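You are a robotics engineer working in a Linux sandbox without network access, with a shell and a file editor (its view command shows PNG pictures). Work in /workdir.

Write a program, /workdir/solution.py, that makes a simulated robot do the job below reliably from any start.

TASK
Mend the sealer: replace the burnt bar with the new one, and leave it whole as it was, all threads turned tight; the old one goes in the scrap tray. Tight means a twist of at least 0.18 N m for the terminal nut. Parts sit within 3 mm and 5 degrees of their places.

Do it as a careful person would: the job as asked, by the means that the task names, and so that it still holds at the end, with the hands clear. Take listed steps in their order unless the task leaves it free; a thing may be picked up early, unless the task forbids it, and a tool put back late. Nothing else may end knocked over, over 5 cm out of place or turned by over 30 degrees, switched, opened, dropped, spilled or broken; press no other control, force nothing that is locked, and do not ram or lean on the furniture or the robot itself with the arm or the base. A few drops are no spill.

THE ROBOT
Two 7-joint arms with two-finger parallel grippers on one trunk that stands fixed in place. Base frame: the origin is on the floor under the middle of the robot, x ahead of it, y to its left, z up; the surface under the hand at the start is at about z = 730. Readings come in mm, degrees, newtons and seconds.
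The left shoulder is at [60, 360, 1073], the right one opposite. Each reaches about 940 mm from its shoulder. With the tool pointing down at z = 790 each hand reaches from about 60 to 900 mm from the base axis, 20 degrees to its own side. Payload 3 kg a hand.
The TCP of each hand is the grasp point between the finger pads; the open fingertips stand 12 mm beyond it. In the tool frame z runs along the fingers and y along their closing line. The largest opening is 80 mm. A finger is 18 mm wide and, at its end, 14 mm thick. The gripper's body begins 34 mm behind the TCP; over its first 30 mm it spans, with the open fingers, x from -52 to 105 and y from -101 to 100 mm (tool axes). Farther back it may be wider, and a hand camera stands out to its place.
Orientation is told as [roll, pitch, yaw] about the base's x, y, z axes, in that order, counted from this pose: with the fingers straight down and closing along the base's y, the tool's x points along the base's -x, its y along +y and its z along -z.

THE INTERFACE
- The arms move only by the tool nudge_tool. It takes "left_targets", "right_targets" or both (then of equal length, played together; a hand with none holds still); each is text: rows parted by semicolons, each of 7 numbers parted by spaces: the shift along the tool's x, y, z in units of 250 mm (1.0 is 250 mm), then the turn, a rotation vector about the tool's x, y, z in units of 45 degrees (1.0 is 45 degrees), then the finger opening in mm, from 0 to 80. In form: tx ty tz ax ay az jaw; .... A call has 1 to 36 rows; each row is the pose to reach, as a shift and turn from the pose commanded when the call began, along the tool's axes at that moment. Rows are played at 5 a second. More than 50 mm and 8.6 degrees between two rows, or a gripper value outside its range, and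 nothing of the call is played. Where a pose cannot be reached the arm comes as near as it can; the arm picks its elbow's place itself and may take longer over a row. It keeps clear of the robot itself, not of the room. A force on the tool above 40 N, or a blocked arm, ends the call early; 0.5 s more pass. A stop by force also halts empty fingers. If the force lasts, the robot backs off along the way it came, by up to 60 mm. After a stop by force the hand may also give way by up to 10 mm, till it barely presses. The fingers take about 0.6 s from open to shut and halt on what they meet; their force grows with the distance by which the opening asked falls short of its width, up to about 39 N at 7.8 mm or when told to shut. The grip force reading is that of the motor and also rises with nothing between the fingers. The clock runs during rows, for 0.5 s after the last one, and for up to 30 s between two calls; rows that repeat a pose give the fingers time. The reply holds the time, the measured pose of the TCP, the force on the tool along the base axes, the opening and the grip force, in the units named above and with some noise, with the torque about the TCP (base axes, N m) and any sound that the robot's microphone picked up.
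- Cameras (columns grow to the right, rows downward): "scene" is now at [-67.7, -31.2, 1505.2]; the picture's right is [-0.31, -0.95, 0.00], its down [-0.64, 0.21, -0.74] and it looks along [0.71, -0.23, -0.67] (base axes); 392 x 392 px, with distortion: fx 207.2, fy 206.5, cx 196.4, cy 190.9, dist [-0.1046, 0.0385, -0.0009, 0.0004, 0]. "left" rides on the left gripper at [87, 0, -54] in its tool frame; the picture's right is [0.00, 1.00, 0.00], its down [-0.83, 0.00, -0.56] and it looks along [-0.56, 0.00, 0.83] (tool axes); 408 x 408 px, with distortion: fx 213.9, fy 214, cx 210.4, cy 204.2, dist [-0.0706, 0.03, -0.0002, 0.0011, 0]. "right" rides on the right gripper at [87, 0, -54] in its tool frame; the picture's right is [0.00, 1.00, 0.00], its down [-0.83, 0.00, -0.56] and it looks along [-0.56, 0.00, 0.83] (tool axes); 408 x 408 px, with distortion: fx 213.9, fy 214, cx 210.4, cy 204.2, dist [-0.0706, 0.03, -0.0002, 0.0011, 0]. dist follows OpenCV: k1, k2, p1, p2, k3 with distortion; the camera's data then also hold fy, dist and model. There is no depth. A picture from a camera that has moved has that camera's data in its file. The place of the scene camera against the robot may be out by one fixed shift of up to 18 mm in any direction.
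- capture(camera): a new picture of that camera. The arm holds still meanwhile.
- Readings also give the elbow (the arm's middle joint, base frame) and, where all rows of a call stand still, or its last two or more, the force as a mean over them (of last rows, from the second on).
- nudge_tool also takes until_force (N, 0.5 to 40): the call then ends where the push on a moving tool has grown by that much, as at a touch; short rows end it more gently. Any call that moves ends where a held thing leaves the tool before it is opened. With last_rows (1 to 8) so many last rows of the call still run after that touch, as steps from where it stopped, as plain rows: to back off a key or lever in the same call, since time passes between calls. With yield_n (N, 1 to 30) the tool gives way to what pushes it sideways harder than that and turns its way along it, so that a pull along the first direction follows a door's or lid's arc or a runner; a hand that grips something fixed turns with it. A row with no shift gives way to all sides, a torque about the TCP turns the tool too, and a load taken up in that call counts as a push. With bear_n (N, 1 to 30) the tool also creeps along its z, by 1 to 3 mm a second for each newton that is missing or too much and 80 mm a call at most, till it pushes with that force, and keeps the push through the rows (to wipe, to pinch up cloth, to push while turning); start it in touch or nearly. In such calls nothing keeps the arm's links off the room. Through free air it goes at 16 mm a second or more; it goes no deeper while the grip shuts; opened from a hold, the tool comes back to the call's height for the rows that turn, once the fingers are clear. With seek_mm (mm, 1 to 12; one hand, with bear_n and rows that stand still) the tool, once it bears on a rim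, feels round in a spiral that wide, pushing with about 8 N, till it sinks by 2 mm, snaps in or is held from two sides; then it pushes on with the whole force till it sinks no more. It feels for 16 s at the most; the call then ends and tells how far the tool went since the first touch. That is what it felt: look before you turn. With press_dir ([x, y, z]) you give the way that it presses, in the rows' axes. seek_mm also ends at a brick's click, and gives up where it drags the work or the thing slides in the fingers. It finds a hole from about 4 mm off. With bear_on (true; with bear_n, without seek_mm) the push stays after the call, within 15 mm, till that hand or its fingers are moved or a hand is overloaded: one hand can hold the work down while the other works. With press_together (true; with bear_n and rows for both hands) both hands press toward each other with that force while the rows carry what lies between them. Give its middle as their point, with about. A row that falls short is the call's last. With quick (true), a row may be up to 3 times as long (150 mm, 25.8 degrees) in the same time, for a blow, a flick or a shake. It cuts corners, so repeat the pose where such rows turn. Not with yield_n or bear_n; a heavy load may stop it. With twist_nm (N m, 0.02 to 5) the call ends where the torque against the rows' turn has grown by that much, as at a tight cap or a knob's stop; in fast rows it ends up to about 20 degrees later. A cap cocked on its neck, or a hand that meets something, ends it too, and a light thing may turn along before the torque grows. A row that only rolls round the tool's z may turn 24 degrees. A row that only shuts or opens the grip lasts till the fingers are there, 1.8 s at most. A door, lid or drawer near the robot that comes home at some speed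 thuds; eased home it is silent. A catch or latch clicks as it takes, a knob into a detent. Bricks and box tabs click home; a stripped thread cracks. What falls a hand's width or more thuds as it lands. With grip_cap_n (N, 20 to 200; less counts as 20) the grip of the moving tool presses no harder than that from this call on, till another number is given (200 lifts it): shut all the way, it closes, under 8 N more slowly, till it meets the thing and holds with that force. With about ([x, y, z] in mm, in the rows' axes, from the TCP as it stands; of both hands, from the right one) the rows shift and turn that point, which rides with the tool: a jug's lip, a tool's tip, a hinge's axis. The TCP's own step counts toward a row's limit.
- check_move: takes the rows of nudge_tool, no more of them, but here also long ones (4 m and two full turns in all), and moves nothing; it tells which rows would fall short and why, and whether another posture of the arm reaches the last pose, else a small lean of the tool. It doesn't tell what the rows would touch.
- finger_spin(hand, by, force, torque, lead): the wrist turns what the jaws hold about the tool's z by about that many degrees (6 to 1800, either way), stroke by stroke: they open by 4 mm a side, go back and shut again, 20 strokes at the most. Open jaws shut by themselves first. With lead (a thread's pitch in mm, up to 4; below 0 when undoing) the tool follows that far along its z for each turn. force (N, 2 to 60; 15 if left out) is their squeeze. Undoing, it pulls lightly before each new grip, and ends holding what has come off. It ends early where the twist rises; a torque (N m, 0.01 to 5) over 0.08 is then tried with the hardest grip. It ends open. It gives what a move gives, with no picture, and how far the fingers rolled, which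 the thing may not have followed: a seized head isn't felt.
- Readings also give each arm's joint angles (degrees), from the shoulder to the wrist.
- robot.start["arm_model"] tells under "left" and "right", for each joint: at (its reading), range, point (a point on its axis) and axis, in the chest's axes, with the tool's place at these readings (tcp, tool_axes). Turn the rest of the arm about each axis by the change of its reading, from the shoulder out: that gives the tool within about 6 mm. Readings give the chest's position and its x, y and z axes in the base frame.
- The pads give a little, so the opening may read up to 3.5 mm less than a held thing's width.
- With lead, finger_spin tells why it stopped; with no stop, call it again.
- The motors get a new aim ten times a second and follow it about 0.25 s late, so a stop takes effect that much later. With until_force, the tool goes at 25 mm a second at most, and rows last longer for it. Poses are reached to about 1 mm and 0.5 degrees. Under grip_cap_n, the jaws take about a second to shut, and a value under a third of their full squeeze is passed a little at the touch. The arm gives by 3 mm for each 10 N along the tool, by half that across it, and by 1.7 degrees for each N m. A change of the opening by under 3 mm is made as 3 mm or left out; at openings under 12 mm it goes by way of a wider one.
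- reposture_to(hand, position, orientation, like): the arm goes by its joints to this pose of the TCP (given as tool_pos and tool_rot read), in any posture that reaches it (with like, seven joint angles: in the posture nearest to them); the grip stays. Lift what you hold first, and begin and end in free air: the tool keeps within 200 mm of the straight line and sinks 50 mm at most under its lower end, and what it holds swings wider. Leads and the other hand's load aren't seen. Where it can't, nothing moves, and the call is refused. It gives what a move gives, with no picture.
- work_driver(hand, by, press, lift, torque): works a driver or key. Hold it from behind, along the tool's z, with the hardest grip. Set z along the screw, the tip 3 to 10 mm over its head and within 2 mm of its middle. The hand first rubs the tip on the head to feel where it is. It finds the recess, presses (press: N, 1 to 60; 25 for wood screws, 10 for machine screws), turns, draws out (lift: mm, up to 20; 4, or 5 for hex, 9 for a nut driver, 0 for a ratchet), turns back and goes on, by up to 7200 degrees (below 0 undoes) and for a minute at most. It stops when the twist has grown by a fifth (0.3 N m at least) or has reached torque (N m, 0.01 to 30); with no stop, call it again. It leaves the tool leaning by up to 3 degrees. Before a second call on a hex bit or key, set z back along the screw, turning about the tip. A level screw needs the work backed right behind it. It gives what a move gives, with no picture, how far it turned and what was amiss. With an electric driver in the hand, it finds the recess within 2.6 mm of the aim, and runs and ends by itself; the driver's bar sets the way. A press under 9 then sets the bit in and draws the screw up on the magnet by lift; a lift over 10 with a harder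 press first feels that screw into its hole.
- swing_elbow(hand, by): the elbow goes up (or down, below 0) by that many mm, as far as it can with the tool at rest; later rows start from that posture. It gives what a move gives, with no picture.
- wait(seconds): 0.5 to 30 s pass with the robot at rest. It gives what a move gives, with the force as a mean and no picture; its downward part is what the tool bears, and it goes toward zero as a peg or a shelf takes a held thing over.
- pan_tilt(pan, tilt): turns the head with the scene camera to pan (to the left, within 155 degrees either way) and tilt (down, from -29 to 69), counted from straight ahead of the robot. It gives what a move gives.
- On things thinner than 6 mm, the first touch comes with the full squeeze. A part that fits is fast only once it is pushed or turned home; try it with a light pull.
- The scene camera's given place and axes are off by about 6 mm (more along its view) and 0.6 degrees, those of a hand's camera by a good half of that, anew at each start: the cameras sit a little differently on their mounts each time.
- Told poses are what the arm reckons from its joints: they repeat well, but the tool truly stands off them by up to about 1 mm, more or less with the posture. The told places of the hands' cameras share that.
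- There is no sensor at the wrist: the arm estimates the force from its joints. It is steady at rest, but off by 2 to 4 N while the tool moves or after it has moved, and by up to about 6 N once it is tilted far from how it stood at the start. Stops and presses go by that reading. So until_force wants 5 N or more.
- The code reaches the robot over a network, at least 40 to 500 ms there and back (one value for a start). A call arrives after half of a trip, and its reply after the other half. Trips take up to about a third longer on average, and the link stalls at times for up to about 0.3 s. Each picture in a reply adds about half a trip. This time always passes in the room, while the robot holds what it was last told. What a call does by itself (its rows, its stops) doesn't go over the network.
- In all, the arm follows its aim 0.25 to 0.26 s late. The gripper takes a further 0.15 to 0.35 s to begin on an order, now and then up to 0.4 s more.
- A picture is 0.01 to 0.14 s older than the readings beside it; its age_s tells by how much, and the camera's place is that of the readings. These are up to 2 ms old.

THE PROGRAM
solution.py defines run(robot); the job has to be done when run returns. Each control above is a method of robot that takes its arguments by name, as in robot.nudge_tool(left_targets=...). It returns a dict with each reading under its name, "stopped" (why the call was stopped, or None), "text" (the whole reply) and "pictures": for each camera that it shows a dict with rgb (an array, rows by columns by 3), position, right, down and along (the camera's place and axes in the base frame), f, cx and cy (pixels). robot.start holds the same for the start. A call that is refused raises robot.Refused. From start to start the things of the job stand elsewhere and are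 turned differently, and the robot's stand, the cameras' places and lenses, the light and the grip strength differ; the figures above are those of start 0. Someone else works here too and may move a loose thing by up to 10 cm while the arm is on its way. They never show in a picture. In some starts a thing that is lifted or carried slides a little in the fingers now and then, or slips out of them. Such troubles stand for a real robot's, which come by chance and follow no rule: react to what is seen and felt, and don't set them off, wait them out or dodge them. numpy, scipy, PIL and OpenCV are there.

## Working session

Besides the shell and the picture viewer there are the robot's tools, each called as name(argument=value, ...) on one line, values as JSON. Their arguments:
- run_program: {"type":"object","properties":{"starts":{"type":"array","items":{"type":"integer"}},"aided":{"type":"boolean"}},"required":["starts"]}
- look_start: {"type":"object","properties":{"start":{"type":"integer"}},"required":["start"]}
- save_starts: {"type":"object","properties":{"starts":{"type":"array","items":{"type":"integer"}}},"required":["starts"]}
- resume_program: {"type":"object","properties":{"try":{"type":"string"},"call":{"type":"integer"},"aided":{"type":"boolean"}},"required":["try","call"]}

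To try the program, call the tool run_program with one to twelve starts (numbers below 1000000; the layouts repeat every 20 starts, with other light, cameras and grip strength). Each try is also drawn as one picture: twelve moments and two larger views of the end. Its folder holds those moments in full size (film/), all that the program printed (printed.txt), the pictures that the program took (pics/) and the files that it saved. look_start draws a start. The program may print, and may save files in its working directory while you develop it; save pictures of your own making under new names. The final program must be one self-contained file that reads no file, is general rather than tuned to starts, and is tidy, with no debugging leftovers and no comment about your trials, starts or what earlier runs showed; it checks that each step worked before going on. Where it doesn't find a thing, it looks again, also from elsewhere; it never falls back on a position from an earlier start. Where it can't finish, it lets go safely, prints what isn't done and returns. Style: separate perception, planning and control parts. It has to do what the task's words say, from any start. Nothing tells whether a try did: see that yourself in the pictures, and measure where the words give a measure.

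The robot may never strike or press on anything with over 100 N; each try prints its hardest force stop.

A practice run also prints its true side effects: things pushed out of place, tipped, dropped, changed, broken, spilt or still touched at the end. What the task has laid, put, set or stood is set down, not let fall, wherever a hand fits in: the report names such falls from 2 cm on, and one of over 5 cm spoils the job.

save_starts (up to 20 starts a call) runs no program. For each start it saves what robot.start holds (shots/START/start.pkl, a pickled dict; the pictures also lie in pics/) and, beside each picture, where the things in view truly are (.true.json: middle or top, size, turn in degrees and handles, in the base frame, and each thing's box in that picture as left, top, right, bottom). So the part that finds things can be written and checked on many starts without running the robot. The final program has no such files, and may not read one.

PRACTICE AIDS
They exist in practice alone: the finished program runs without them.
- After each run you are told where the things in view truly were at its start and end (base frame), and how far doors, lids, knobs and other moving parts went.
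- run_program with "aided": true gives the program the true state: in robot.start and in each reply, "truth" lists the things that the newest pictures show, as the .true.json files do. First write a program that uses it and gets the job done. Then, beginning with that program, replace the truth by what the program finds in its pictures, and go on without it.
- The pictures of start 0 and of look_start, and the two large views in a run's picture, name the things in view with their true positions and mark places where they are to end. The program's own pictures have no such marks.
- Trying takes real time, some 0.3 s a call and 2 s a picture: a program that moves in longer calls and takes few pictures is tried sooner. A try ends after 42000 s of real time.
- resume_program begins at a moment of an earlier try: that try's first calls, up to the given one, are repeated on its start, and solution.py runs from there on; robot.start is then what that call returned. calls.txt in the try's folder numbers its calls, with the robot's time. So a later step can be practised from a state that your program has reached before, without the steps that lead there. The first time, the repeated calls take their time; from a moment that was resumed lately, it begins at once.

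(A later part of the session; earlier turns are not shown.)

```bash
cd /workdir && cat src/f_job.py
```

```text
# ============================================================================ the job

# Stands for looking over the bench, round by round: along the sealer, in front of it, yaw, pitch.
SURVEY_ROUNDS = (((-130, 170, 0, 10), (110, 170, 0, 10), (0, 70, 0, 25)),
                 ((-260, 210, 15, 10), (-40, 280, 0, 15), (200, 200, -10, 10)),
                 ((-60, 130, 40, 20), (60, 130, -40, 20), (30, 20, 90, 0)))
# Where a hole is tried on its stud, one place after the other: along the camera's view, and across it.
TRIAL_OFFSETS = [upright([*offset, 0]) for offset in
                 ((0, 0), (0, 0), (1, 0), (-1, 0), (0, 1), (0, -1), (2, 0), (-2, 0))]
TRIES = 8


class Surveyor:
    """Moves the camera to find things, and notes them on the bench."""

    def __init__(self, hand):
        self.hand, self.arm, self.bench = hand, hand.arm, hand.bench

    def over_sealer(self, along, height, yaw, out=0.0, pitch=0.0):
        """A hand pose over the sealer's middle line, or so far out in front. Yaw 0 faces the sealer."""
        bench = self.bench
        place = bench.sealer.to_outer([along, 0, height - BED_TOP]) + out * bench.front
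        return hand_at(place, bench.facing + yaw, 0, pitch)

    def find_sealer(self):
        bench = self.bench
        scene = View(self.hand.robot.capture(camera='scene')['pictures']['scene'])
        blue = find_blue(scene, bench.table, (620, -100), 450)
        stands = [(x, y) for x in (450, 380) for y in (-180, -330, -30)]
        if blue is not None:
            stands = [(blue[0] - back, blue[1] + aside) for back, aside in ((175, 10), (175, 60), (220, -30))] + stands
        for x, y in stands:
            view = self.hand.look(hand_at((x, y, bench.table + 300), 0), 80.0)
            sealer = find_sealer_by_nuts(view, bench.table, (x + 150, y))
            if sealer:
                bench.sealer = sealer
                return
        raise Setback('the sealer with its two nuts was not found')

    def calibrate(self):
        """Look at the nuts from several sides and touch one: gives the camera's mount and the sealer's frame."""
        hand, arm, bench, sightings = self.hand, self.arm, self.bench, []

        def sight(along, rise, yaw, *nuts):
            view = hand.look(self.over_sealer(along, NUT_TOP + rise, yaw), 60.0)
            sightings.extend((k, edges) for k in nuts for edges in [sight_ring(view, bench.stud(k))] if edges)

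        def adjust(least):
            if len(sightings) < least:
                raise Setback('the nuts were not seen well enough')
            correction, centres, share = calibrate(sightings, [bench.stud(0), bench.stud(1)])
            log('calibrated', len(sightings), share, apart(*centres), correction.place, sealer_between(*centres).place, sealer_between(*centres).yaw)  #dbg
            if share < 0.7:
                raise Setback('the views of the nuts do not agree')
            hand.correction, bench.sealer = correction, sealer_between(*centres)

        sight(0, 80, 0, 0, 1)
        adjust(2)
        sight(100, 35, 0, 1)
        sight(-13, 45, 90, 0)
        sight(100, 35, 90, 1)
        adjust(4)
        arm.set_opening(0.0)
        on_nut = self.over_sealer(100, NUT_TOP + FINGERTIP, 90)
        if arm.feel(on_nut.raised(10)) or not arm.feel(on_nut.raised(-10), step=1.0, force=6.0):
            raise Setback('the nut was not felt where it was seen')
        rise = arm.pose.place[2] - on_nut.place[2]
        bench.table, bench.sealer = bench.table + rise, bench.sealer.raised(rise)
        arm.move(arm.aim.raised(10))
        arm.set_opening(60.0)
        sight(100, 5, 90, 1)
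        sight(100, 5, -30, 1)
        sight(13, 45, -80, 1)
        sight(-100, 5, -75, 0)
        adjust(6)

    def measure_sealer(self):
        """Measure the sealer's frame afresh, from close above both ends of its bed."""
        bench = self.bench
        self.hand.unwind()
        views = [self.hand.look(self.over_sealer(along, BED_TOP + 62, yaw), 60.0)
                 for along, yaw in ((25, -85), (-25, 90))]
        frame = fit_bed(views, bench.sealer) or fit_bed(views, find_sealer_by_bed(views, bench.sealer) or bench.sealer)
        if frame is None:
            raise Setback('the bed of the sealer was not seen')
        bench.sealer = frame

    def sight_nut(self, k):
        """The centre of the ring of the nut on a stud, from both ends of the hand's swing there."""
        hand, arm, bench = self.hand, self.arm, self.bench
        place = bench.stud(k, NUT_TOP + THREAD_LENGTH + 4)
        yaws = sorted(bench.stroke_range(k), key=lambda yaw: abs(yaw - hand_angles(arm.aim)[0]))
        if apart(arm.aim.place, place) > 5:
            hand.travel(hand_at(place + 18 * UP, yaws[0]), NUT_OPENING)
        views = []
        for yaw in yaws:
            arm.opening = NUT_OPENING
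            if arm.feel(hand_at(place, yaw)):
                raise Setback('the hand touched something over the stud')
            views.append(hand.look())
        centre = locate_ring(views, bench.stud(k, NUT_TOP + THREAD_LENGTH / 2))
        log('nut on stud', k, centre is not None and centre - bench.stud(k))  #dbg
        if centre is None or apart(centre, place) > 7:
            bench.mounted.remove(NUTS[k])
            bench.loose[NUTS[k]] = upright(bench.stud(k))
            raise Setback(f'the {NUTS[k]} was not seen on its stud')
        return centre

    def inspect(self, name, guess):
        """Look closely at where a part is thought to lie, and note it. Tells whether it was seen."""
        look = self._look_at_nut if name in NUTS else self._look_at_bar
        frame = look(name, guess)
        if frame and apart(middle_of(name, frame), middle_of(name, guess)) > 18:
            frame = look(name, frame)
        if frame:
            self.bench.note(name, frame)
        return frame is not None

    def _looks(self, stands, count):
        """Views from the first so many stands that can be reached, the first of them taken last."""
        stands = list(itertools.islice(filter(self.arm.reaches, filter(None, stands)), count))
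        return [self.hand.look(stand, 80.0) for stand in stands[::-1]]

    def _look_at_nut(self, name, guess):
        bench = self.bench
        floor = bench.floor(middle_of(name, guess), name)
        stands = [bench.stand(floor + 45 * UP, bench.facing + yaw) for yaw in (0, 60, -60, -90, 90, -30, 30)]
        views = self._looks(stands, 3)
        frame = see_nut(views, floor) if views else None
        log('nut', name, floor, frame and (frame.place, frame.axes[:, 2]))  #dbg
        return frame

    def _look_at_bar(self, name, guess):
        bench = self.bench
        face = bench.aligned(top_face(guess)[0])
        places = [face.to_outer([along, side, 0]) + 65 * UP for along in (-25, 40) for side in (-28, 28)]
        stands = [bench.stand(place, face.yaw) for place in places]
        views = self._looks(stands, 2)
        return see_bar(views, name, face, bench.table) if views else None

    def survey(self, wanted):
        """Look over the bench, from more and more sides, till the tray and the wanted part are found."""
        bench, views, tried = self.bench, [], []
        for stands in SURVEY_ROUNDS:
            views += [self.hand.look_past_load(self.over_sealer(along, 170 if self.arm.load else 290, yaw, out, pitch))
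                      for along, out, yaw, pitch in stands]
            seen = self._note_things(views) | bench.mounted | {self.arm.load}
            if TRAY in seen and (wanted in seen or self._hunt(wanted, views, tried)):
                return
        raise Setback(f'the {wanted if TRAY in seen else TRAY} was not found')

    def _note_things(self, views):
        """Note where the views show the sealer, the tray and the bars' tapes. Gives the names of what they show."""
        bench, seen = self.bench, set()
        sealer = find_sealer_by_bed(views, bench.sealer)
        log('sealer by bed', sealer and (sealer.place - bench.sealer.place, sealer.yaw))  #dbg
        if sealer and apart(sealer.place, bench.sealer.place) > 20:
            bench.sealer = sealer
        tray = find_tray(views, bench.table, bench.middle, 450)
        if tray:
            bench.tray = bench.aligned(tray)
            seen.add(TRAY)
        for name in {OLD_BAR, NEW_BAR} - bench.mounted - {self.arm.load}:
            frame = find_taped_bar(views, name, bench.table, bench.middle, 400)
            if frame:
                bench.loose[name] = bench.aligned(frame)
                seen.add(name)
        if bench.rest:
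            bench.rest = find_rest(views, bench.rest) or bench.rest
            log('rest', bench.rest.place, bench.rest.yaw)  #dbg
        elif NEW_BAR in seen:
            bar = bench.loose[NEW_BAR]
            bench.rest = upright(at_height(bar.place, bench.table + REST_HEIGHT), bar.yaw)
        return seen

    def _hunt(self, name, views, tried):
        """Look closely at the likeliest untried places for a part that is hard to see. Tells whether it is found."""
        bench = self.bench
        near = bench.loose[name].place if name in bench.loose else bench.middle
        if name in NUTS:
            guesses = guess_nuts(views, bench.table, near, 300)
        else:
            guesses = guess_bare_bars(views, name, bench.table, near, 300)
        guesses.sort(key=lambda guess: apart(guess[1].place, near) / 600 - guess[0])
        log('guesses', [(score, frame.place, frame.yaw) for score, frame in guesses if bench.could_lie(name, frame)][:4])  #dbg
        fresh = (frame for _, frame in guesses
                 if all(apart(frame.place, place) > 20 for place in tried) and bench.could_lie(name, frame))
        for frame in itertools.islice(fresh, len(views) // 3):
            if self.inspect(name, frame):
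                return True
            tried.append(frame.place)
        return False


class Job:
    """The steps of the repair. Each can be begun again from whatever state a setback has left."""

    def __init__(self, robot):
        self.robot, self.bench = robot, Bench()
        self.hand, self.helper = Hand(robot, self.bench, 'right'), Hand(robot, self.bench, 'left')
        self.arm, self.surveyor = self.hand.arm, Surveyor(self.hand)
        self.seats, self.tight, self.missed = {}, set(), []

    # ---- loose parts

    def withdraw_helper(self):
        if self.helper.arm.load:
            self.helper.park()
        self.helper.travel(REST_POSES['left'])

    def turn_over(self):
        """Pass the held bar to the left hand, which takes it from the other side and so lays it down turned over."""
        right, left, bench = self.arm, self.helper.arm, self.bench
        middle = bench.sealer.to_outer([110, 0, 150]) + 220 * bench.front
        self.hand.travel(hand_at(middle, 0))
        try:
            right.move(hand_at(middle, 0, 90))
            bar = right.pose @ right.in_hand
            bar = bar if bar.axes[0, 0] > 0 else bar.turned([0, 0, 180])
            held_at = bar.to_inner(right.pose.place)[0]
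            tool = bar @ hand_at([0 if abs(held_at) > 30 else held_at - np.copysign(30, held_at), 0, 1], 0)
            left.move(tool.backed(150), tool.backed(35), opening=BAR_OPENING, step=25.0)
            left.approach(tool, 0.6)
            left.grip(right.load, bar, BAR_WIDTH)
        finally:
            if left.load or not right.load:
                right.set_opening(60.0)
            right.move(right.aim.backed(80), hand_at(middle + [0, -200, 60], 0))
            left.move(hand_at(middle + [0, 100, 0], 0))
        self.withdraw_helper()

    def pick_up(self, name):
        """Take a loose part from where it is seen to lie, or first make room for the fingers."""
        bench, hand = self.bench, self.hand
        if not self.surveyor.inspect(name, bench.loose[name]):
            raise Setback(f'the {name} is not where it was')
        if name in bench.mounted:
            return
        low = bench.lies_low(name)
        untried = (grip for grip in bench.grips(name) if not any(alike(grip.tool, tool) for tool in self.missed))
        grip = next((grip for grip in itertools.islice(untried, 60) if self.arm.reaches(grip.tool)), None)
        log('grip', grip and (grip.tool.place, hand_angles(grip.tool), grip.width, grip.opening), low)  #dbg
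        if grip is None:
            self.missed.clear()
            hand.drag(name)
            self.surveyor.survey(name)
        else:
            self.missed.append(grip.tool)
            hand.take(name, grip)
            self.missed.clear()
            if not low:
                hand.park()

    def fetch(self, name):
        """Get a part squarely into the hand, unless it is on its studs. One that lies badly is first relaid."""
        arm, bench = self.arm, self.bench
        for _ in range(16):
            if name in bench.mounted or arm.load and held_squarely(name, arm.in_hand):
                return
            if not arm.load:
                if bench.lies_low(name):
                    self.surveyor.measure_sealer()
                self.pick_up(name)
            elif name not in NUTS and arm.in_hand.axes[2, 2] > 0.97 and abs(arm.in_hand.place[0]) < 35:
                self.turn_over()
            else:
                self.hand.park()
        raise Setback(f'the {name} could not be taken squarely')

    # ---- taking apart

    def unscrew(self, k):
        """Turn a nut off its stud and lift it."""
        arm, bench = self.arm, self.bench
        yaws = bench.stroke_range(k)
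        feed = PITCH * (yaws[1] - yaws[0]) / 360
        top = self.surveyor.sight_nut(k)
        free = self.seats.setdefault(k, top[2]) + THREAD_LENGTH
        arm.approach(hand_at(top - 0.5 * UP, hand_angles(arm.aim)[0]))
        arm.strokes(top - 0.5 * UP, yaws, int(np.ceil((max(free - top[2], 0) + 0.7) / feed)), feed)
        arm.set_opening(NUT_OPENING)
        top = self.surveyor.sight_nut(k)
        yaw = bench.nut_yaw(k)
        arm.approach(hand_at(top - UP, yaw))
        arm.grip(NUTS[k], upright(top, yaw), NUT_WIDTH)
        bench.mounted.remove(NUTS[k])
        if arm.feel(arm.aim.raised(14), step=2.0, force=6.0):
            arm.set_opening(NUT_OPENING)
            bench.mounted.add(NUTS[k])
            raise Setback(f'the {NUTS[k]} is not off its thread')

    def take_off_nut(self, k):
        self.fetch(NUTS[k])
        if not self.arm.load:
            self.unscrew(k)
        self.hand.park()

    def lift_old_bar(self):
        arm, bench = self.arm, self.bench
        self.surveyor.measure_sealer()
        bar = bench.sealer.raised(BAR_HEIGHT)
        tool = bar @ hand_at(3.8 * UP, 0)
        self.hand.travel(tool.raised(25), BAR_OPENING)
        arm.approach(tool)
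        arm.grip(OLD_BAR, bar, BAR_WIDTH)
        bench.mounted.remove(OLD_BAR)
        if arm.feel(tool.raised(31), step=3.0, force=10.0):
            arm.feel(tool, step=2.0)
            arm.set_opening(BAR_OPENING)
            bench.mounted.add(OLD_BAR)
            raise Setback('the burnt bar is stuck on the studs')

    def lay_in_tray(self):
        arm, bench = self.arm, self.bench
        toward_robot = np.sign(bench.tray.axes[:, 1] @ bench.front)
        view = self.hand.look_past_load(bench.tray @ hand_at([-60, 85 * toward_robot, 70], 0))
        tray = fit_tray([view], bench.tray)
        if tray is None:
            raise Setback('the scrap tray is not where it was')
        bench.tray = tray
        tool = bench.tray_release(arm.in_hand)
        if tool is None:
            self.hand.park()
            raise Setback('the hand has no room over the scrap tray')
        self.hand.set_down(tool, arm.width + 8, 24)

    def scrap_old_bar(self):
        if not self.bench.in_tray(OLD_BAR):
            self.fetch(OLD_BAR)
            if not self.arm.load:
                self.lift_old_bar()
            self.lay_in_tray()
            self.surveyor.survey(OLD_BAR)
            if not self.bench.in_tray(OLD_BAR):
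                raise Setback('the burnt bar does not lie in the scrap tray')

    # ---- putting together

    def see_bar_in_hand(self):
        """Measure how the new bar sits between the fingers. Gives the angle by which it has tipped."""
        view, before = self.hand.look(), self.arm.in_hand
        frame, shares = fit_face([view], TAPED[NEW_BAR], view.tool @ before, [4, 1, 3, 3, 4, 1], (24, 10, 4, 3))
        log('bar in hand', view.tool.to_inner(frame.place), turn_vector(FINGERS_DOWN @ view.tool.axes.T @ frame.axes), shares)  #dbg
        if shares[1] < 0.7 or shares[0] < 0.3:
            self.arm.move(self.arm.aim.raised(15))
            self.hand.park()
            raise Setback('the new bar was not seen well between the fingers')
        self.arm.in_hand = view.tool.inverse() @ frame
        return (before.inverse() @ self.arm.in_hand).tilt

    def thread_bar_on_studs(self):
        """Bring both holes of the held bar over the studs. Gives the hand's pose that would seat it."""
        arm, seat, depth = self.arm, self.bench.sealer.raised(BAR_HEIGHT), STUD_TOP - BED_TOP
        self.see_bar_in_hand()
        self.hand.travel(seat.raised(depth + 10) @ arm.in_hand.inverse())
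        for offset in TRIAL_OFFSETS:
            self.see_bar_in_hand()
            tool = seat @ offset @ arm.in_hand.inverse()
            arm.move(tool.raised(depth + 5))
            arm.approach(tool.raised(depth + 2))
            touched = arm.feel(tool.raised(depth - 5), step=1.0, force=6.0)
            log('bar try', offset.place, touched, seat.to_inner((arm.pose @ arm.in_hand).place))  #dbg
            if not touched and self.see_bar_in_hand() < 1.0:
                return tool
            arm.move(tool.raised(depth + 8))
        self.hand.park()
        raise Setback('the new bar did not go on the studs')

    def fit_new_bar(self):
        arm, bench = self.arm, self.bench
        self.fetch(NEW_BAR)
        if arm.load:
            tool = self.thread_bar_on_studs()
            arm.feel(tool.raised(-2), step=1.5, force=9.0)
            log('seated', arm.pose.place - tool.place)  #dbg
            bench.loose[NEW_BAR] = arm.pose @ arm.in_hand
            arm.set_opening(BAR_OPENING)
            arm.move(tool.raised(35))
            self.surveyor.inspect(NEW_BAR, bench.loose[NEW_BAR])
        if NEW_BAR not in bench.mounted:
            raise Setback('the new bar does not lie flat on the bed')

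    def set_nut_on_stud(self, k):
        arm, bench = self.arm, self.bench
        on_tip = upright(bench.stud(k, STUD_TOP + NUT_HEIGHT), bench.nut_yaw(k))
        arm.in_hand = Pose(arm.in_hand.place, FINGERS_DOWN)
        view = self.hand.look(on_tip.raised(10) @ arm.in_hand.inverse())
        expected = (view.tool @ arm.in_hand).place
        centre = next((fit_ring(view, ring, 3) for ring in find_rings(view, expected[2], expected, 15)), None)
        log('nut in hand', arm.in_hand.place, centre is not None and view.tool.to_inner(centre))  #dbg
        if centre is not None:
            arm.in_hand = Pose(view.tool.to_inner(centre), arm.in_hand.axes)
            for offset in TRIAL_OFFSETS:
                tool = on_tip @ offset @ arm.in_hand.inverse()
                arm.approach(tool.raised(2.5))
                arm.feel(tool.raised(-10), step=1.0, force=6.0)
                log('peck', offset.place, arm.pose.place - tool.place)  #dbg
                if arm.pose.place[2] < tool.place[2] - 4:
                    arm.set_opening(NUT_OPENING)
                    bench.mounted.add(NUTS[k])
                    return
                arm.move(tool.raised(5))
            arm.move(tool.raised(12))
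        self.hand.park()
        raise Setback(f'the {NUTS[k]} did not go on its stud')

    def run_down(self, k):
        """Turn a nut down to just short of its seat. Gives the top of it, or None if it does not follow its thread."""
        arm, yaws = self.arm, self.bench.stroke_range(k)[::-1]
        feed, top = PITCH * (yaws[0] - yaws[1]) / 360, self.surveyor.sight_nut(k)
        for _ in range(8):
            count = int(min(top[2] - self.seats[k] - 0.8, 3.0) / feed)
            arm.approach(hand_at(top - 0.5 * UP, hand_angles(arm.aim)[0]))
            if count < 1:
                return top
            arm.strokes(top - 0.5 * UP, yaws, count, -feed)
            arm.set_opening(NUT_OPENING)
            expected, top = top[2] - count * feed, self.surveyor.sight_nut(k)
            if top[2] > expected + 1.5:
                break
        return None

    def fit_nut(self, k):
        arm, name = self.arm, NUTS[k]
        self.fetch(name)
        if arm.load:
            self.set_nut_on_stud(k)
        top = self.run_down(k)
        if top is None:
            self.unscrew(k)
            self.hand.park()
            raise Setback(f'the {name} did not go down its thread')
        firm = arm.tighten(top - UP, self.bench.stroke_range(k)[::-1], 2.2 * 360)
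        if not firm or abs(self.surveyor.sight_nut(k)[2] - self.seats[k]) > 1.2:
            raise Setback(f'the {name} is not tight')
        self.tight.add(name)
        arm.move(arm.aim.raised(18))

    # ---- the whole

    def get_ready(self):
        self.helper.arm.move(REST_POSES['left'], step=30.0)
        self.surveyor.find_sealer()
        self.surveyor.calibrate()
        self.surveyor.survey(NEW_BAR)

    def check_tray(self):
        self.surveyor.survey(OLD_BAR)
        self.scrap_old_bar()

    def clear_hands(self):
        self.hand.draw_back()
        if apart(self.helper.arm.pose.place, REST_POSES['left'].place) > 20:
            self.helper.draw_back()
            self.withdraw_helper()

    def let_go(self):
        """Set down whatever is held and take both hands clear."""
        for _ in range(3):
            with contextlib.suppress(Setback, self.robot.Refused):
                self.clear_hands()
                if self.arm.load:
                    self.hand.park()
                return self.hand.travel(REST_POSES['right'])

    def attempt(self, part, step, *arguments):
        """Do a step with a part and tell whether it worked. After a setback, look for the part again and go on."""
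        for number in range(TRIES):
            try:
                if number:
                    self.clear_hands()
                    if self.bench.tray:
                        self.surveyor.survey(part)
                step(*arguments)
                return True
            except (Setback, self.robot.Refused) as setback:
                print(f'Setback: {setback}.')
                if isinstance(setback, Slip):
                    self.bench.note_fall(setback.name, setback.frame)
        self.let_go()
        return False

    def mend(self):
        mounted = self.bench.mounted
        if not self.attempt(NEW_BAR, self.get_ready):
            return
        for k in (0, 1):
            self.attempt(NUTS[k], self.take_off_nut, k)
        if mounted.isdisjoint(NUTS):
            self.attempt(OLD_BAR, self.scrap_old_bar)
        if OLD_BAR not in mounted:
            if self.attempt(NEW_BAR, self.fit_new_bar):
                for k in (1, 0):
                    self.attempt(NUTS[k], self.fit_nut, k)
            self.attempt(OLD_BAR, self.check_tray)

    def undone(self):
        done = {'the burnt bar is not in the scrap tray': self.bench.in_tray(OLD_BAR),
                'the new bar is not on the sealer': NEW_BAR in self.bench.mounted,
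                **{f'the {nut} has not been tightened': nut in self.tight for nut in NUTS}}
        return [lack for lack, is_done in done.items() if not is_done]


def run(robot):
    job = Job(robot)
    job.mend()
    print(f'Not done: {"; ".join(job.undone())}.' if job.undone() else 'The sealer is mended.')
```

```bash
cd /workdir && ls runs | tail -12; cat dev/tr.sh; cat dev/common.py; cat dev/shim.py; cat /tmp/x4.py; cat dev/build.sh
```

```text
034_start29
034_start32
035_start24
036_start29
037_start46
037_start47
037_start50
037_start51
037_start52
037_start53
037_start54
037_start55
#!/bin/bash
# tr.sh run from to : compact trace
awk -v a=$2 -v b=$3 '/^[0-9]/{n=$1} n>=a && n<=b' runs/$1/trace.txt | grep -v ' captu ' | grep -v 'nudge travel<look<look_past_load<survey' | grep -v '# tray\|# sealer by bed\|# bed' | sed -e 's/  */ /g' -e "s/{'until_force': \([0-9.]*\)}/uf\1/" -e 's/stopped in row//; s/(right hand): //; s/force on the tool changed by as much as was asked/TOUCH/; s/ nudge//; s/ T [-0-9.]*//' | cut -c1-${4:-200}
import sys; sys.path.insert(0,'/workdir/dev')
from data import *
log=lambda *a: None
for f in sorted(glob.glob('/workdir/src/[a-d]_*.py')): exec(compile(open(f).read(),f,'exec'))
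np.set_printoptions(precision=2,suppress=True,linewidth=170)
def V(s,n,corr=NO_CHANGE,run='012',op=80):
    d=load(s,n,run); v=View(d['pic'],corr,Pose(d['p'],d['R']),op); v.rgb=d['pic']['rgb']; return v
def draw(v,name,outline,pose,sc=2,reach=2):
    im=cv2.resize((255*(v.rgb/255.)**.7).astype(np.uint8),None,fx=sc,fy=sc,interpolation=cv2.INTER_CUBIC)
    im[cv2.resize(v.maps['clear'],None,fx=sc,fy=sc)<.5,2]=160
    e=Edges(v,name,outline,pose,reach); m=e.misfit(pose)
    for p in v.project(pose.to_outer(outline(pose.to_inner(v.camera.place))[0])): cv2.circle(im,tuple(((p+.5)*sc-.5).round().astype(int).tolist()),1,(255,0,0),-1)
    for p,r in zip(e.pixels,m): cv2.circle(im,tuple(((p+.5)*sc-.5).round().astype(int).tolist()),1,(0,255,0) if abs(r)<1 else (255,255,0),-1)
    return im
def C(run,n):
    d=pickle.load(open(f'/workdir/runs/{run}/c{n:03d}.pkl','rb'))
    corr=Pose(*d['corr']) if d['corr'] else NO_CHANGE
    hand=d['pic']['rgb'].shape[0]>400
    v=View(d['pic'],corr,Pose(d['p'],d['R']) if hand else None,d['w']); v.rgb=d['pic']['rgb']; v.d=d; v.table=d['table']; v.S=Pose(*d['sealer']) if d['sealer'] else None; v.who=d['who']
    return v
def caps(run): return sorted(int(os.path.basename(f)[1:-4]) for f in glob.glob(f'/workdir/runs/{run}/c[0-9]*.pkl'))
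def pics(run,ns,out='v/a.png',cols=4,sc=1,gamma=.6,maps=()):
    ims=[]
    for n in ns:
        v=C(run,n); ims.append(255*(v.rgb/255.)**gamma)
        for m in maps: x=v.maps[m]; ims.append(255*(x-x.min())/(x.max()-x.min()+1e-6))
    mont(ims,cols,'/workdir/'+out,sc)
def bench(v):
    B=Bench(); d=v.d; B.table=d['table']; B.sealer=v.S; B.tray=d['tray'] and Pose(*d['tray']); B.rest=d['rest'] and Pose(*d['rest']); B.mounted=set(d['mounted']); B.loose={k:Pose(*x) for k,x in d['loose'].items()}; return B
def verbose():
    global log
    def log(*a): print('   #',*[np.round(x,2) if isinstance(x,(float,np.floating)) else x for x in a])


# ---- development only
import pickle as _pickle, traceback as _tb, sys as _sys
np.set_printoptions(precision=2, suppress=True, linewidth=220)
_print = print
def _fmt(x):
    if isinstance(x, (float, np.floating)): return '%.2f' % x
    if isinstance(x, (tuple, list)): return '(' + ' '.join(_fmt(y) for y in x) + ')'
    return str(x)
def log(*a): _print('   #', *[_fmt(x) for x in a], file=_S.log, flush=True)
def print(*a):
    _print('[%d]' % _S.n, *[str(x).replace('Setback: the ', '').replace(' out of the fingers', '') for x in a]); log('!!', *a)
class _Spy:
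    def __init__(s, robot):
        s._r = robot; s.start = robot.start; s.Refused = robot.Refused; s.n = 0; s.log = open('trace.txt', 'w'); s.job = None; s.last = robot.start; s.hook = None
    def __getattr__(s, name):
        f = getattr(s._r, name)
        def call(**kw):
            fr = _sys._getframe(1); names = []
            while fr is not None and len(names) < 9:
                if fr.f_code.co_name not in ('play', 'move', 'call', 'run', '_run', 'mend', 'attempt', '<listcomp>', '<genexpr>', '<module>') and fr.f_code.co_filename == call.__code__.co_filename: names.append(fr.f_code.co_name)
                fr = fr.f_back
            if s.hook and name == 'nudge_tool': kw = s.hook(kw, names) or kw
            if s.n > 1300: raise RuntimeError('too long')
            r = f(**kw)
            if name == 'check_move': return r
            s.n += 1; full = r
            if name == 'capture': r = dict(s.last, **{k: r.get(k) for k in ('pictures', 'truth', 'stopped')}, text='')
            s.last = r
            opt = {k: v for k, v in kw.items() if 'targets' not in k}
            st = (r.get('stopped') or '').split('; the comm')[0][-70:]
            known = ('time_s', 'left_', 'right_', 'chest', 'head pan', 'right joints', 'left joints', 'stopped')
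            x = [l[:200] for l in r['text'].split('\n') if l and not l.startswith(known)]
            _print(s.n, '%.1f' % r['time_s'], name[:5], '<'.join(names[:4]), opt or '', r['right_tool_pos'], r['right_tool_rot'], 'F', r['right_force'], 'T', r['right_ft_torque'][2], 'w', r['right_width'], 'j', r['right_joint angles'][4:6], 'e%.0f' % _side(r), st, x or '', file=s.log, flush=True)
            if name == 'capture':
                j = s.job; P = lambda p: p and (p.place, p.axes); ro, pi, ya = r['right_tool_rot']
                _pickle.dump(dict(pic=r['pictures'][kw['camera']], p=np.array(r['right_tool_pos']), R=hand_axes(ya, ro, pi),
                                  w=r['right_width'], truth=r.get('truth'), corr=j and P(j.hand.correction), table=j and j.bench.table,
                                  sealer=j and P(j.bench.sealer), who=names, tray=j and P(j.bench.tray), rest=j and P(j.bench.rest), mounted=j and set(j.bench.mounted),
                                  loose=j and {k: P(v) for k, v in j.bench.loose.items()}, load=j and j.arm.load, in_hand=j and P(j.arm.in_hand)), open('c%03d.pkl' % s.n, 'wb'))
            return full
        return call
_run = run
_init = Job.__init__
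def _spy_init(self, robot):
    _init(self, robot); robot.job = self
Job.__init__ = _spy_init
def run(robot):
    global _S
    _S = _Spy(robot)
    try:
        globals().get('_experiment', _run)(_S)
    except Exception:
        print(_tb.format_exc()[-330:]); log(_tb.format_exc())
def _side(r):
    d = unit(np.array(r['right_tool_pos'][:2]) - SHOULDER); e = np.array(r['right_elbow'][:2]) - SHOULDER
    return d[0] * e[1] - d[1] * e[0]

_DROPS = {'take_off_nut': 0.5, 'scrap_old_bar': 1.0, 'fit_new_bar': 1.0, 'fit_nut': 0.7}
def _experiment(robot):
    job = Job(robot); arm, bench = job.arm, job.bench
    rng = np.random.default_rng(int(np.asarray(robot.start['pictures']['scene']['rgb'], np.int64).sum()))
    done = set()
    def hook(kw, names):
        if not arm.load or 'right_targets' not in kw or names[0] != 'travel': return
        fr, phase = _sys._getframe(), None
        while fr:
            if fr.f_code.co_name in _DROPS: phase = fr.f_code.co_name
            fr = fr.f_back
        rows = [r.split() for r in kw['right_targets'].split(';')]
        key = (phase, arm.load)
        if phase is None or key in done or len(rows) < 8: return
        done.add(key)
        if rng.random() > _DROPS[phase]: return
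        r = int(rng.integers(len(rows) // 5, len(rows)))
        r = min(r, 31)
        rows = rows[:r] + [rows[r][:6] + ['%.1f' % j] for j in (arm.width + 7, arm.width + 7, arm.width + 7, 0, 0)]
        log('INJECT', key, r)
        return dict(kw, right_targets='; '.join(' '.join(x) for x in rows))
    robot.hook = hook
    job.mend()
    print('done', job.undone())
#!/bin/bash
# build.sh final | dev [extra files]
cd /workdir
if [ "$1" = final ]; then cat src/[a-g]_*.py | grep -v '#dbg$' > solution.py; else shift; cat src/[a-g]_*.py dev/shim.py "$@" > solution.py; fi
python3 -m py_compile solution.py && wc -l solution.py
```

```bash
cd /workdir && cat runs/037_start53/printed.txt; grep -n '!!\|INJECT' runs/037_start53/trace.txt | head -30; ls runs/037_start53 | grep -v '^c[0-9]'
```

```text
[61] inner nut slipped.
[136] outer nut slipped.
[181] burnt bar slipped.
[231] new bar slipped.
[266] hand has no room at the new bar.
[303] hand has no room at the new bar.
[375] new bar is not where it was.
[426] hand has no room at the new bar.
[471] new bar was not found.
[517] hand has no room at the new bar.
[564] new bar was not found.
[574] done ['the new bar is not on the sealer', 'the inner nut has not been tightened', 'the outer nut has not been tightened']
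69:   # INJECT (take_off_nut inner nut) 24
71:   # !! Setback: the inner nut slipped out of the fingers.
165:   # INJECT (take_off_nut outer nut) 23
167:   # !! Setback: the outer nut slipped out of the fingers.
223:   # INJECT (scrap_old_bar burnt bar) 29
225:   # !! Setback: the burnt bar slipped out of the fingers.
297:   # INJECT (fit_new_bar new bar) 26
299:   # !! Setback: the new bar slipped out of the fingers.
383:   # !! Setback: the hand has no room at the new bar.
468:   # !! Setback: the hand has no room at the new bar.
645:   # !! Setback: the new bar is not where it was.
762:   # !! Setback: the hand has no room at the new bar.
886:   # !! Setback: the new bar was not found.
995:   # !! Setback: the hand has no room at the new bar.
1121:   # !! Setback: the new bar was not found.
1137:   # !! done (the new bar is not on the sealer the inner nut has not been tightened the outer nut has not been tightened)
calls.txt
film
film.png
pics
printed.txt
solution.py
trace.txt
```

```bash
cd /workdir && cat runs/037_start52/printed.txt; cat runs/037_start47/printed.txt
```

```text
[102] burnt bar slipped.
[196] new bar slipped.
[210] hand touched something where it expected room.
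[224] hand touched something where it expected room.
[238] hand touched something where it expected room.
[443] inner nut slipped.
[642] done []
[87] outer nut slipped.
[150] burnt bar slipped.
[193] burnt bar does not lie in the scrap tray.
[219] new bar slipped.
[241] outer nut is not where it was.
[270] outer nut slipped.
[608] burnt bar slipped.
[658] done []
```

```bash
cd /workdir && dev/tr.sh 037_start53 228 310 220
```

```text
228 644.2 set_opening<grip<take<pick_up [467.1, -149.8, 753.4] [0.0, -0.5, 81.0] F [-1.5, -0.1, -0.6] w 23.5 j [-60.9, 25.0] e-147 
229 645.6 feel<take<pick_up<fetch uf10.0 [467.4, -149.8, 765.0] [0.0, -0.5, 81.0] F [-0.2, -0.4, -2.1] w 23.5 j [-58.6, 25.7] e-144 
 # bar in hand [-0.01 -0. 1.7 ] [-0.11 0.39 -0.15] [1. 1.]
 # INJECT (fit_new_bar new bar) 26
231 653.6 travel<thread_bar_on_studs<fit_new_bar<_experiment [688.8, -145.5, 845.5] [0.2, -0.3, 90.1] F [-0.4, 1.8, 0.2] w 0.0 j [-43.9, 53.1] e-133 
 # !! Setback: the new bar slipped out of the fingers.
232 654.9 set_opening<draw_back<clear_hands<_experiment [688.8, -145.5, 845.5] [0.2, -0.3, 90.1] F [-0.4, 1.8, 0.2] w 8.0 j [-43.9, 53.1] e-133 
233 656.9 feel<draw_back<clear_hands<_experiment uf12.0 [688.7, -145.8, 870.5] [0.2, -0.3, 90.1] F [0.2, 1.9, -0.3] w 8.0 j [-42.0, 54.9] e-131 
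 # bar new bar [] None [0. 0.]
 # bar burnt bar [0.83 0.71 0.48] ([ 558.92 -293.61 742.26] 86.61 1.33) [0.99 1. ]
 # rest [ 467.08 -152.45 742.4 ] 80.88
 # guesses ((0.49 [ 681.3 -147.98 804.4 ] 87.00) (0.53 [ 646.3 -147.98 804.4 ] 87.00) (0.29 [733.8 -7.98 804.4 ] 30.00) (0.21 [ 576.3 -142.98 742.4 ] 81.00))
240 675.5 travel<look<_looks<_look_at_bar [652.5, -170.6, 869.7] [0.0, 0.0, 87.2] F [0.1, 0.5, -0.8] w 79.6 j [-50.1, 54.8] e-164 
242 677.3 travel<look<_looks<_look_at_bar [708.1, -174.3, 869.1] [0.1, 0.0, 87.0] F [-1.0, -0.2, -0.5] w 79.6 j [-50.1, 60.0] e-149 
 # taped [ 687.68 -118.02 795.63] 89.69 [0.02 0.02 1. ] [0.04 0.26] -0.00
 # bare 24.00 [ 681.03 -147.61 798.51] 87.55 [-0.04 0.07 1. ] [0.03 0.01] -0.27 0.00
 # bare 10.00 [ 680.11 -151.54 806.72] 88.08 [-0. -0.13 0.99] [0.94 0.29] -0.13 -0.00
 # bar new bar [0.42 0.42 0.37] ([ 809.22 -268.13 816.08] 100.59 15.55) [0.25 0.14]
 # taped [788.22 -38.03 760.75] 96.92 [-0.02 0.16 0.99] [0. 0.08] 0.00
 # bare 24.00 [783.38 -47.12 735.24] 88.52 [-0.3 0.05 0.95] [0.4 0.53] 0.58 0.00
 # bare 10.00 [774.47 -38.63 734.39] 89.95 [ 0.11 -0.02 0.99] [0.23 0.47] 0.34 0.00
 # taped [ 784.23 -100.82 765.17] 86.97 [0.01 0.1 0.99] [0.05 0.05] 0.00
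 # bare 24.00 [781.67 -77.34 739.34] 90.77 [-0.09 -0.06 0.99] [0.25 0.53] 0.51 -0.00
 # bare 10.00 [773.89 -94.65 750.86] 92.81 [-0.05 -0.07 1. ] [0.31 0.35] 0.42 0.00
 # bar new bar [] None [0. 0.]
 # bar burnt bar [0.83 0.7 0.47] ([ 558.56 -293.41 742.79] 86.75 1.22) [0.98 0.99]
 # rest [ 467.08 -150.45 742.4 ] 80.88
 # guesses ((0.51 [ 643.8 -147.98 804.4 ] 87.00) (0.46 [ 678.8 -165.48 804.4 ] 87.00) (0.20 [ 726.3 -165.48 754.4 ] 84.00) (0.19 [ 741.3 -150.48 742.4 ] 90.00))
251 709.3 travel<look<_looks<_look_at_bar [614.6, -171.2, 869.2] [0.0, -0.2, 87.1] F [-0.7, 1.4, -0.2] w 79.6 j [40.1, 45.8] e131 
253 711.2 travel<look<_looks<_look_at_bar [670.8, -174.1, 869.1] [0.0, -0.1, 87.0] F [-0.3, 1.3, -0.9] w 79.6 j [41.3, 51.6] e131 
 # taped [ 651.59 -116.27 796.89] 85.23 [-0.04 0. 1. ] [0.25 0.97] 0.01
 # bare 24.00 [ 649.39 -146.32 795.83] 85.29 [-0.02 0. 1. ] [0.91 0.87] 0.19 -0.01
 # bare 10.00 [ 642.87 -148.14 799.14] 85.94 [-0.02 0.05 1. ] [0. 0.31] 0.29 0.01
 # bar new bar [] None [0. 0.]
 # taped [721.45 -74.08 803.9 ] 60.58 [-0.03 -0.05 1. ] [0.07 0.05] 0.00
 # bare 24.00 [727.21 -86.94 787.86] 61.14 [0.07 0.15 0.99] [0.13 0.16] 0.30 0.00
 # bare 10.00 [733.42 -81.12 804.78] 55.93 [ 0.02 -0.07 1. ] [0.17 0.2 ] 0.45 0.00
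 # taped [776.18 -97.52 758.21] 101.66 [ 0. -0.01 1. ] [0. 0.02] 0.00
 # bare 24.00 [ 777.97 -104.69 753. ] 101.71 [-0.09 -0.08 0.99] [0.13 0.2 ] 0.38 0.00
 # bare 10.00 [ 761.5 -107.72 758.4 ] 102.41 [ 0.08 -0.06 1. ] [0.09 0.21] 0.07 -0.00
255 713.9 travel<look<_looks<_look_at_bar [696.0, -187.8, 849.0] [0.1, 0.0, 84.2] F [-0.7, 0.9, -0.6] w 79.6 j [43.5, 52.7] e131 
257 716.2 travel<look<_looks<_look_at_bar [751.8, -193.0, 889.5] [0.1, 0.0, 84.2] F [-1.1, 0.3, -0.3] w 79.6 j [40.5, 61.6] e111 
 # taped [ 726.3 -165.48 754.4 ] 84.00 [0. 0. 1.] [0. 0.] 0.00
 # bare 24.00 [ 725.99 -164.94 755.75] 84.62 [-0.26 0.29 0.92] [0.11 0.47] 0.02 0.00
 # bare 10.00 [ 731.31 -149.41 777.21] 90.44 [-0.09 -0.06 0.99] [0.24 0.43] 0.25 -0.00
 # bar new bar [] None [0. 0.]
 # taped [ 688.31 -124.81 795.72] 90.55 [ 0.01 -0. 1. ] [0.05 0.3 ] 0.00
 # bare 24.00 [ 696.07 -145.82 799.06] 92.40 [0.01 0.06 1. ] [0.01 0. ] 0.59 0.00
 # bare 10.00 [ 697.57 -149.68 794.8 ] 90.25 [ 0.07 -0.01 1. ] [0.97 0.55] 0.57 0.00
259 719.8 travel<look<_looks<_look_at_bar [670.1, -174.7, 862.2] [-0.3, -0.1, 90.0] F [0.9, 1.4, -0.3] w 79.6 j [41.6, 50.3] e131 
261 721.7 travel<look<_looks<_look_at_bar [725.3, -174.2, 857.9] [-0.1, 0.0, 90.0] F [-0.6, 0.2, -0.6] w 79.6 j [41.2, 55.9] e118 
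 # taped [ 688.04 -133.93 794.27] 90.53 [0.08 0.04 1. ] [0.01 0.12] 0.00
 # bare 24.00 [ 684.22 -150.09 793.58] 89.69 [-0.03 -0.01 1. ] [0.76 0.39] -0.09 0.00
 # bare 10.00 [ 698.04 -149.4 794.99] 90.29 [ 0.2 -0.01 0.98] [1. 0.54] 0.41 0.00
 # lies new bar [ 700.55 -149.28 782.24] 90.29 [ 0.98 0.01 -0.2 ] [-104.39 -12.83 -12.95 95.6 -11.91 -11.37] False
263 723.9 travel<look<_looks<_look_at_bar [671.0, -174.9, 865.6] [-0.3, 0.0, 90.0] F [0.5, 0.0, -0.2] w 79.6 j [41.1, 50.6] e130 
265 725.8 travel<look<_looks<_look_at_bar [725.7, -174.0, 854.0] [0.3, 0.1, 90.4] F [-0.8, 0.2, 0.4] w 79.6 j [42.1, 56.5] e120 
 # taped [ 686.84 -149.68 795.72] 91.96 [0.16 0.1 0.98] [0. 0.08] 0.00
 # bare 24.00 [ 690.13 -149.09 795.5 ] 90.46 [ 0.22 -0. 0.98] [0.62 0.43] 0.24 0.00
 # bare 10.00 [ 697.73 -149.48 794.65] 90.31 [ 0.26 -0.01 0.96] [0.97 0.53] 0.41 0.00
 # lies new bar [ 699.41 -149.31 781.76] 90.31 [ 0.97 0.01 -0.26] [-104.42 -11.73 -13.86 95.56 -10.73 -11.43] False
 # grip None False
 # !! Setback: the hand has no room at the new bar.
267 727.6 set_opening<draw_back<clear_hands<_experiment [725.6, -174.0, 853.9] [0.2, 0.1, 90.4] F [-0.6, 0.0, 0.2] w 79.6 j [42.2, 56.4] e121 
268 729.6 feel<draw_back<clear_hands<_experiment uf12.0 [725.9, -173.6, 879.0] [0.2, 0.1, 90.4] F [0.0, 0.0, -1.6] w 79.6 j [39.8, 58.0] e116 
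269 736.1 travel<unwind<draw_back<clear_hands [439.8, -250.2, 1040.2] [0.4, -0.2, -0.1] F [0.7, 0.2, -0.4] w 79.6 j [42.3, 70.5] e215 
270 738.4 repos reposture<unwind<draw_back<clear_hands {'hand': 'right', 'position': [440.0, -250.0, 1040.0], 'orientation': [np.float64(0.0), np.float64(0.0), np.float64(0.0)], 'like': [-2.7, -24.9, 0.2, 145.8, 0.1, 59.
 # bar new bar [] None [0. 0.]
 # bar burnt bar [0.83 0.68 0.47] ([ 559.08 -293.76 741.12] 86.51 1.85) [0.99 0.99]
 # rest [ 467.08 -150.45 742.4 ] 80.88
 # guesses ((0.49 [ 681.91 -146.81 804.4 ] 93.00) (0.52 [ 644.41 -149.31 804.4 ] 87.00) (0.21 [ 576.91 -134.31 742.4 ] 81.00) (0.17 [704.41 -46.81 742.4 ] 69.00))
277 752.9 travel<look<_looks<_look_at_bar [656.1, -172.8, 869.6] [-0.3, 0.0, 93.0] F [-0.3, 0.7, 0.4] w 79.6 j [-21.4, 42.9] e-66 
279 754.9 travel<look<_looks<_look_at_bar [710.5, -171.3, 869.0] [-0.1, 0.1, 92.8] F [0.0, 0.4, -1.3] w 79.6 j [-22.0, 49.1] e-66 
 # taped [ 687.66 -114.85 794.63] 89.68 [-0.04 0.03 1. ] [0.02 0.19] -0.00
 # bare 24.00 [ 683.97 -150.03 789.17] 89.87 [0.04 0.03 1. ] [0.09 0.27] -0.25 0.00
 # bare 10.00 [ 677.96 -149.8 794.74] 89.61 [-0.14 -0.02 0.99] [0.91 0.52] -0.01 0.00
 # bar new bar [0.4 0.4 0.4] ([ 825.09 -256.48 761.72] 90.43 2.53) [0.33 0.25]
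 # taped [761.91 -89.31 804.4 ] 72.00 [0. 0. 1.] [0. 0.] 0.00
 # bare 24.00 [763.3 -86.71 793.59] 72.16 [-0.01 0.01 1. ] [0.25 0.23] 0.44 0.00
 # bare 10.00 [761.47 -80.4 809.54] 71.02 [-0.01 -0.08 1. ] [0.17 0.22] 0.32 0.00
 # taped [ 779.5 -171.79 773.62] 89.98 [-0.01 0. 1. ] [0. 0.13] 0.00
 # bare 24.00 [ 775.86 -147.62 758.3 ] 88.87 [-0.01 0.04 1. ] [0.1 0.48] 0.36 0.00
 # bare 10.00 [ 775.52 -148.72 759.37] 91.01 [-0.02 0.1 0.99] [0.35 0.21] 0.28 -0.00
 # bar new bar [] None [0. 0.]
 # bar burnt bar [0.83 0.69 0.47] ([ 558.63 -293.42 742.12] 86.76 1.16) [0.97 0.97]
 # rest [ 467.08 -150.45 742.4 ] 80.88
 # guesses ((0.45 [ 679.41 -164.31 804.4 ] 87.00) (0.48 [ 644.41 -146.81 804.4 ] 87.00) (0.20 [ 724.41 -166.81 754.4 ] 84.00) (0.18 [ 739.41 -166.81 742.4 ] 87.00))
288 787.0 travel<look<_looks<_look_at_bar [614.9, -170.2, 870.0] [0.2, -0.2, 86.8] F [-0.2, 0.1, -0.8] w 79.6 j [-31.3, 42.7] e-103 
290 788.8 travel<look<_looks<_look_at_bar [670.4, -173.7, 869.4] [-0.1, -0.1, 87.2] F [-0.1, 0.7, -1.2] w 79.6 j [-32.5, 47.8] e-103 
 # taped [ 651.72 -118.27 798.09] 85.17 [-0.04 0. 1. ] [0.25 0.94] 0.00
 # bare 24.00 [ 649.64 -146.5 796.75] 85.25 [-0.02 0.01 1. ] [0.91 0.88] 0.18 -0.01
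 # bare 10.00 [ 641.4 -146.37 793.11] 85.52 [0.13 0.03 0.99] [0.86 0.39] 0.27 0.01
 # bar new bar [] None [0. 0.]
 # taped [718.45 -80.5 807.2 ] 61.62 [-0.02 -0.03 1. ] [0.04 0.1 ] 0.00
 # bare 24.00 [736.22 -77.27 787.22] 59.74 [0.05 0.07 1. ] [0.08 0.18] 0.32 0.00
 # bare 10.00 [730.61 -84.01 803.81] 56.91 [ 0.02 -0.03 1. ] [0.21 0.18] 0.48 0.00
 # taped [775.38 -96.59 755.99] 102.36 [-0. 0.02 1. ] [0. 0.01] 0.00
 # bare 24.00 [775.89 -99.44 755.06] 99.18 [-0.12 -0.03 0.99] [0.18 0.19] 0.41 0.00
 # bare 10.00 [760.53 -97.59 757.23] 99.84 [ 0.05 -0.01 1. ] [0.12 0.18] 0.10 0.00
292 791.6 travel<look<_looks<_look_at_bar [694.5, -188.7, 849.5] [0.0, -0.1, 84.0] F [-2.4, 0.8, 0.9] w 79.6 j [-33.2, 48.1] e-101 
294 793.7 travel<look<_looks<_look_at_bar [749.4, -195.3, 878.7] [0.1, -0.1, 84.0] F [-0.6, 0.6, -0.6] w 79.6 j [-31.4, 56.8] e-89 
 # taped [ 724.41 -166.81 754.4 ] 84.00 [0. 0. 1.] [0. 0.] 0.00
 # bare 24.00 [ 726.68 -166.05 759.72] 84.87 [0.17 0.23 0.96] [0.13 0.47] 0.02 0.00
 # bare 10.00 [ 728.65 -175.82 742.67] 87.47 [-0.18 -0.55 0.81] [0.34 0.52] 0.13 0.00
 # bar new bar [] None [0. 0.]
 # taped [ 688.51 -145.14 800.49] 90.89 [-0.01 -0.08 1. ] [0.03 0.16] 0.00
 # bare 24.00 [ 690.69 -149.36 794.89] 90.23 [ 0.03 -0. 1. ] [0.91 0.53] 0.51 0.00
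296 797.3 travel<look<_looks<_look_at_bar [662.3, -174.3, 860.9] [-0.3, 0.1, 90.0] F [-0.1, -0.7, 0.0] w 79.6 j [-33.9, 46.1] e-106 
298 799.2 travel<look<_looks<_look_at_bar [719.0, -174.3, 859.0] [0.1, 0.0, 90.1] F [-0.3, -0.3, -1.3] w 79.6 j [-33.7, 52.6] e-98 
 # taped [ 685.32 -149.47 792.71] 90.42 [0.03 0.02 1. ] [0. 0.08] 0.00
 # bare 24.00 [ 687.12 -133.83 771.54] 89.74 [ 0.11 -0.02 0.99] [0.14 0.25] 0.02 0.00
 # bare 10.00 [ 699.07 -150.05 792.8 ] 90.02 [0.04 0. 1. ] [0.84 0.53] 0.45 0.00
 # lies new bar [ 703.55 -150.07 780.59] 90.02 [ 1. 0. -0.04] [-105.19 -15.37 -13.63 94.81 -15.36 -13.99] False
300 801.2 travel<look<_looks<_look_at_bar [671.3, -175.3, 858.5] [-0.2, 0.0, 90.1] F [-0.2, 0.0, -0.5] w 79.6 j [-33.3, 46.8] e-104 
302 803.8 travel<look<_looks<_look_at_bar [728.0, -174.2, 857.4] [0.2, 0.0, 90.1] F [-1.0, 0.4, -0.5] w 79.6 j [-33.1, 53.4] e-95 
 # taped [ 684.58 -130.58 790.35] 89.89 [ 0.01 -0.02 1. ] [0.01 0.07] 0.00
 # bare 24.00 [ 683.61 -145.43 784.32] 89.97 [-0.01 -0.11 0.99] [0.09 0.32] -0.06 0.00
 # bare 10.00 [ 697.83 -149.32 794.52] 90.31 [ 0.18 -0.01 0.98] [1. 0.53] 0.40 0.00
 # lies new bar [ 700.61 -149.16 781.82] 90.31 [ 0.98 0.01 -0.18] [-104.27 -12.92 -13.7 95.72 -11.93 -11.47] False
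 # grip None False
 # !! Setback: the hand has no room at the new bar.
304 805.7 set_opening<draw_back<clear_hands<_experiment [727.9, -174.2, 857.3] [0.2, 0.0, 90.1] F [-1.0, 0.4, -0.5] w 79.6 j [-33.1, 53.4] e-96 
305 807.7 feel<draw_back<clear_hands<_experiment uf12.0 [727.5, -174.6, 882.8] [0.2, 0.0, 90.1] F [0.3, -0.7, -1.3] w 79.6 j [-32.8, 55.8] e-96 
```

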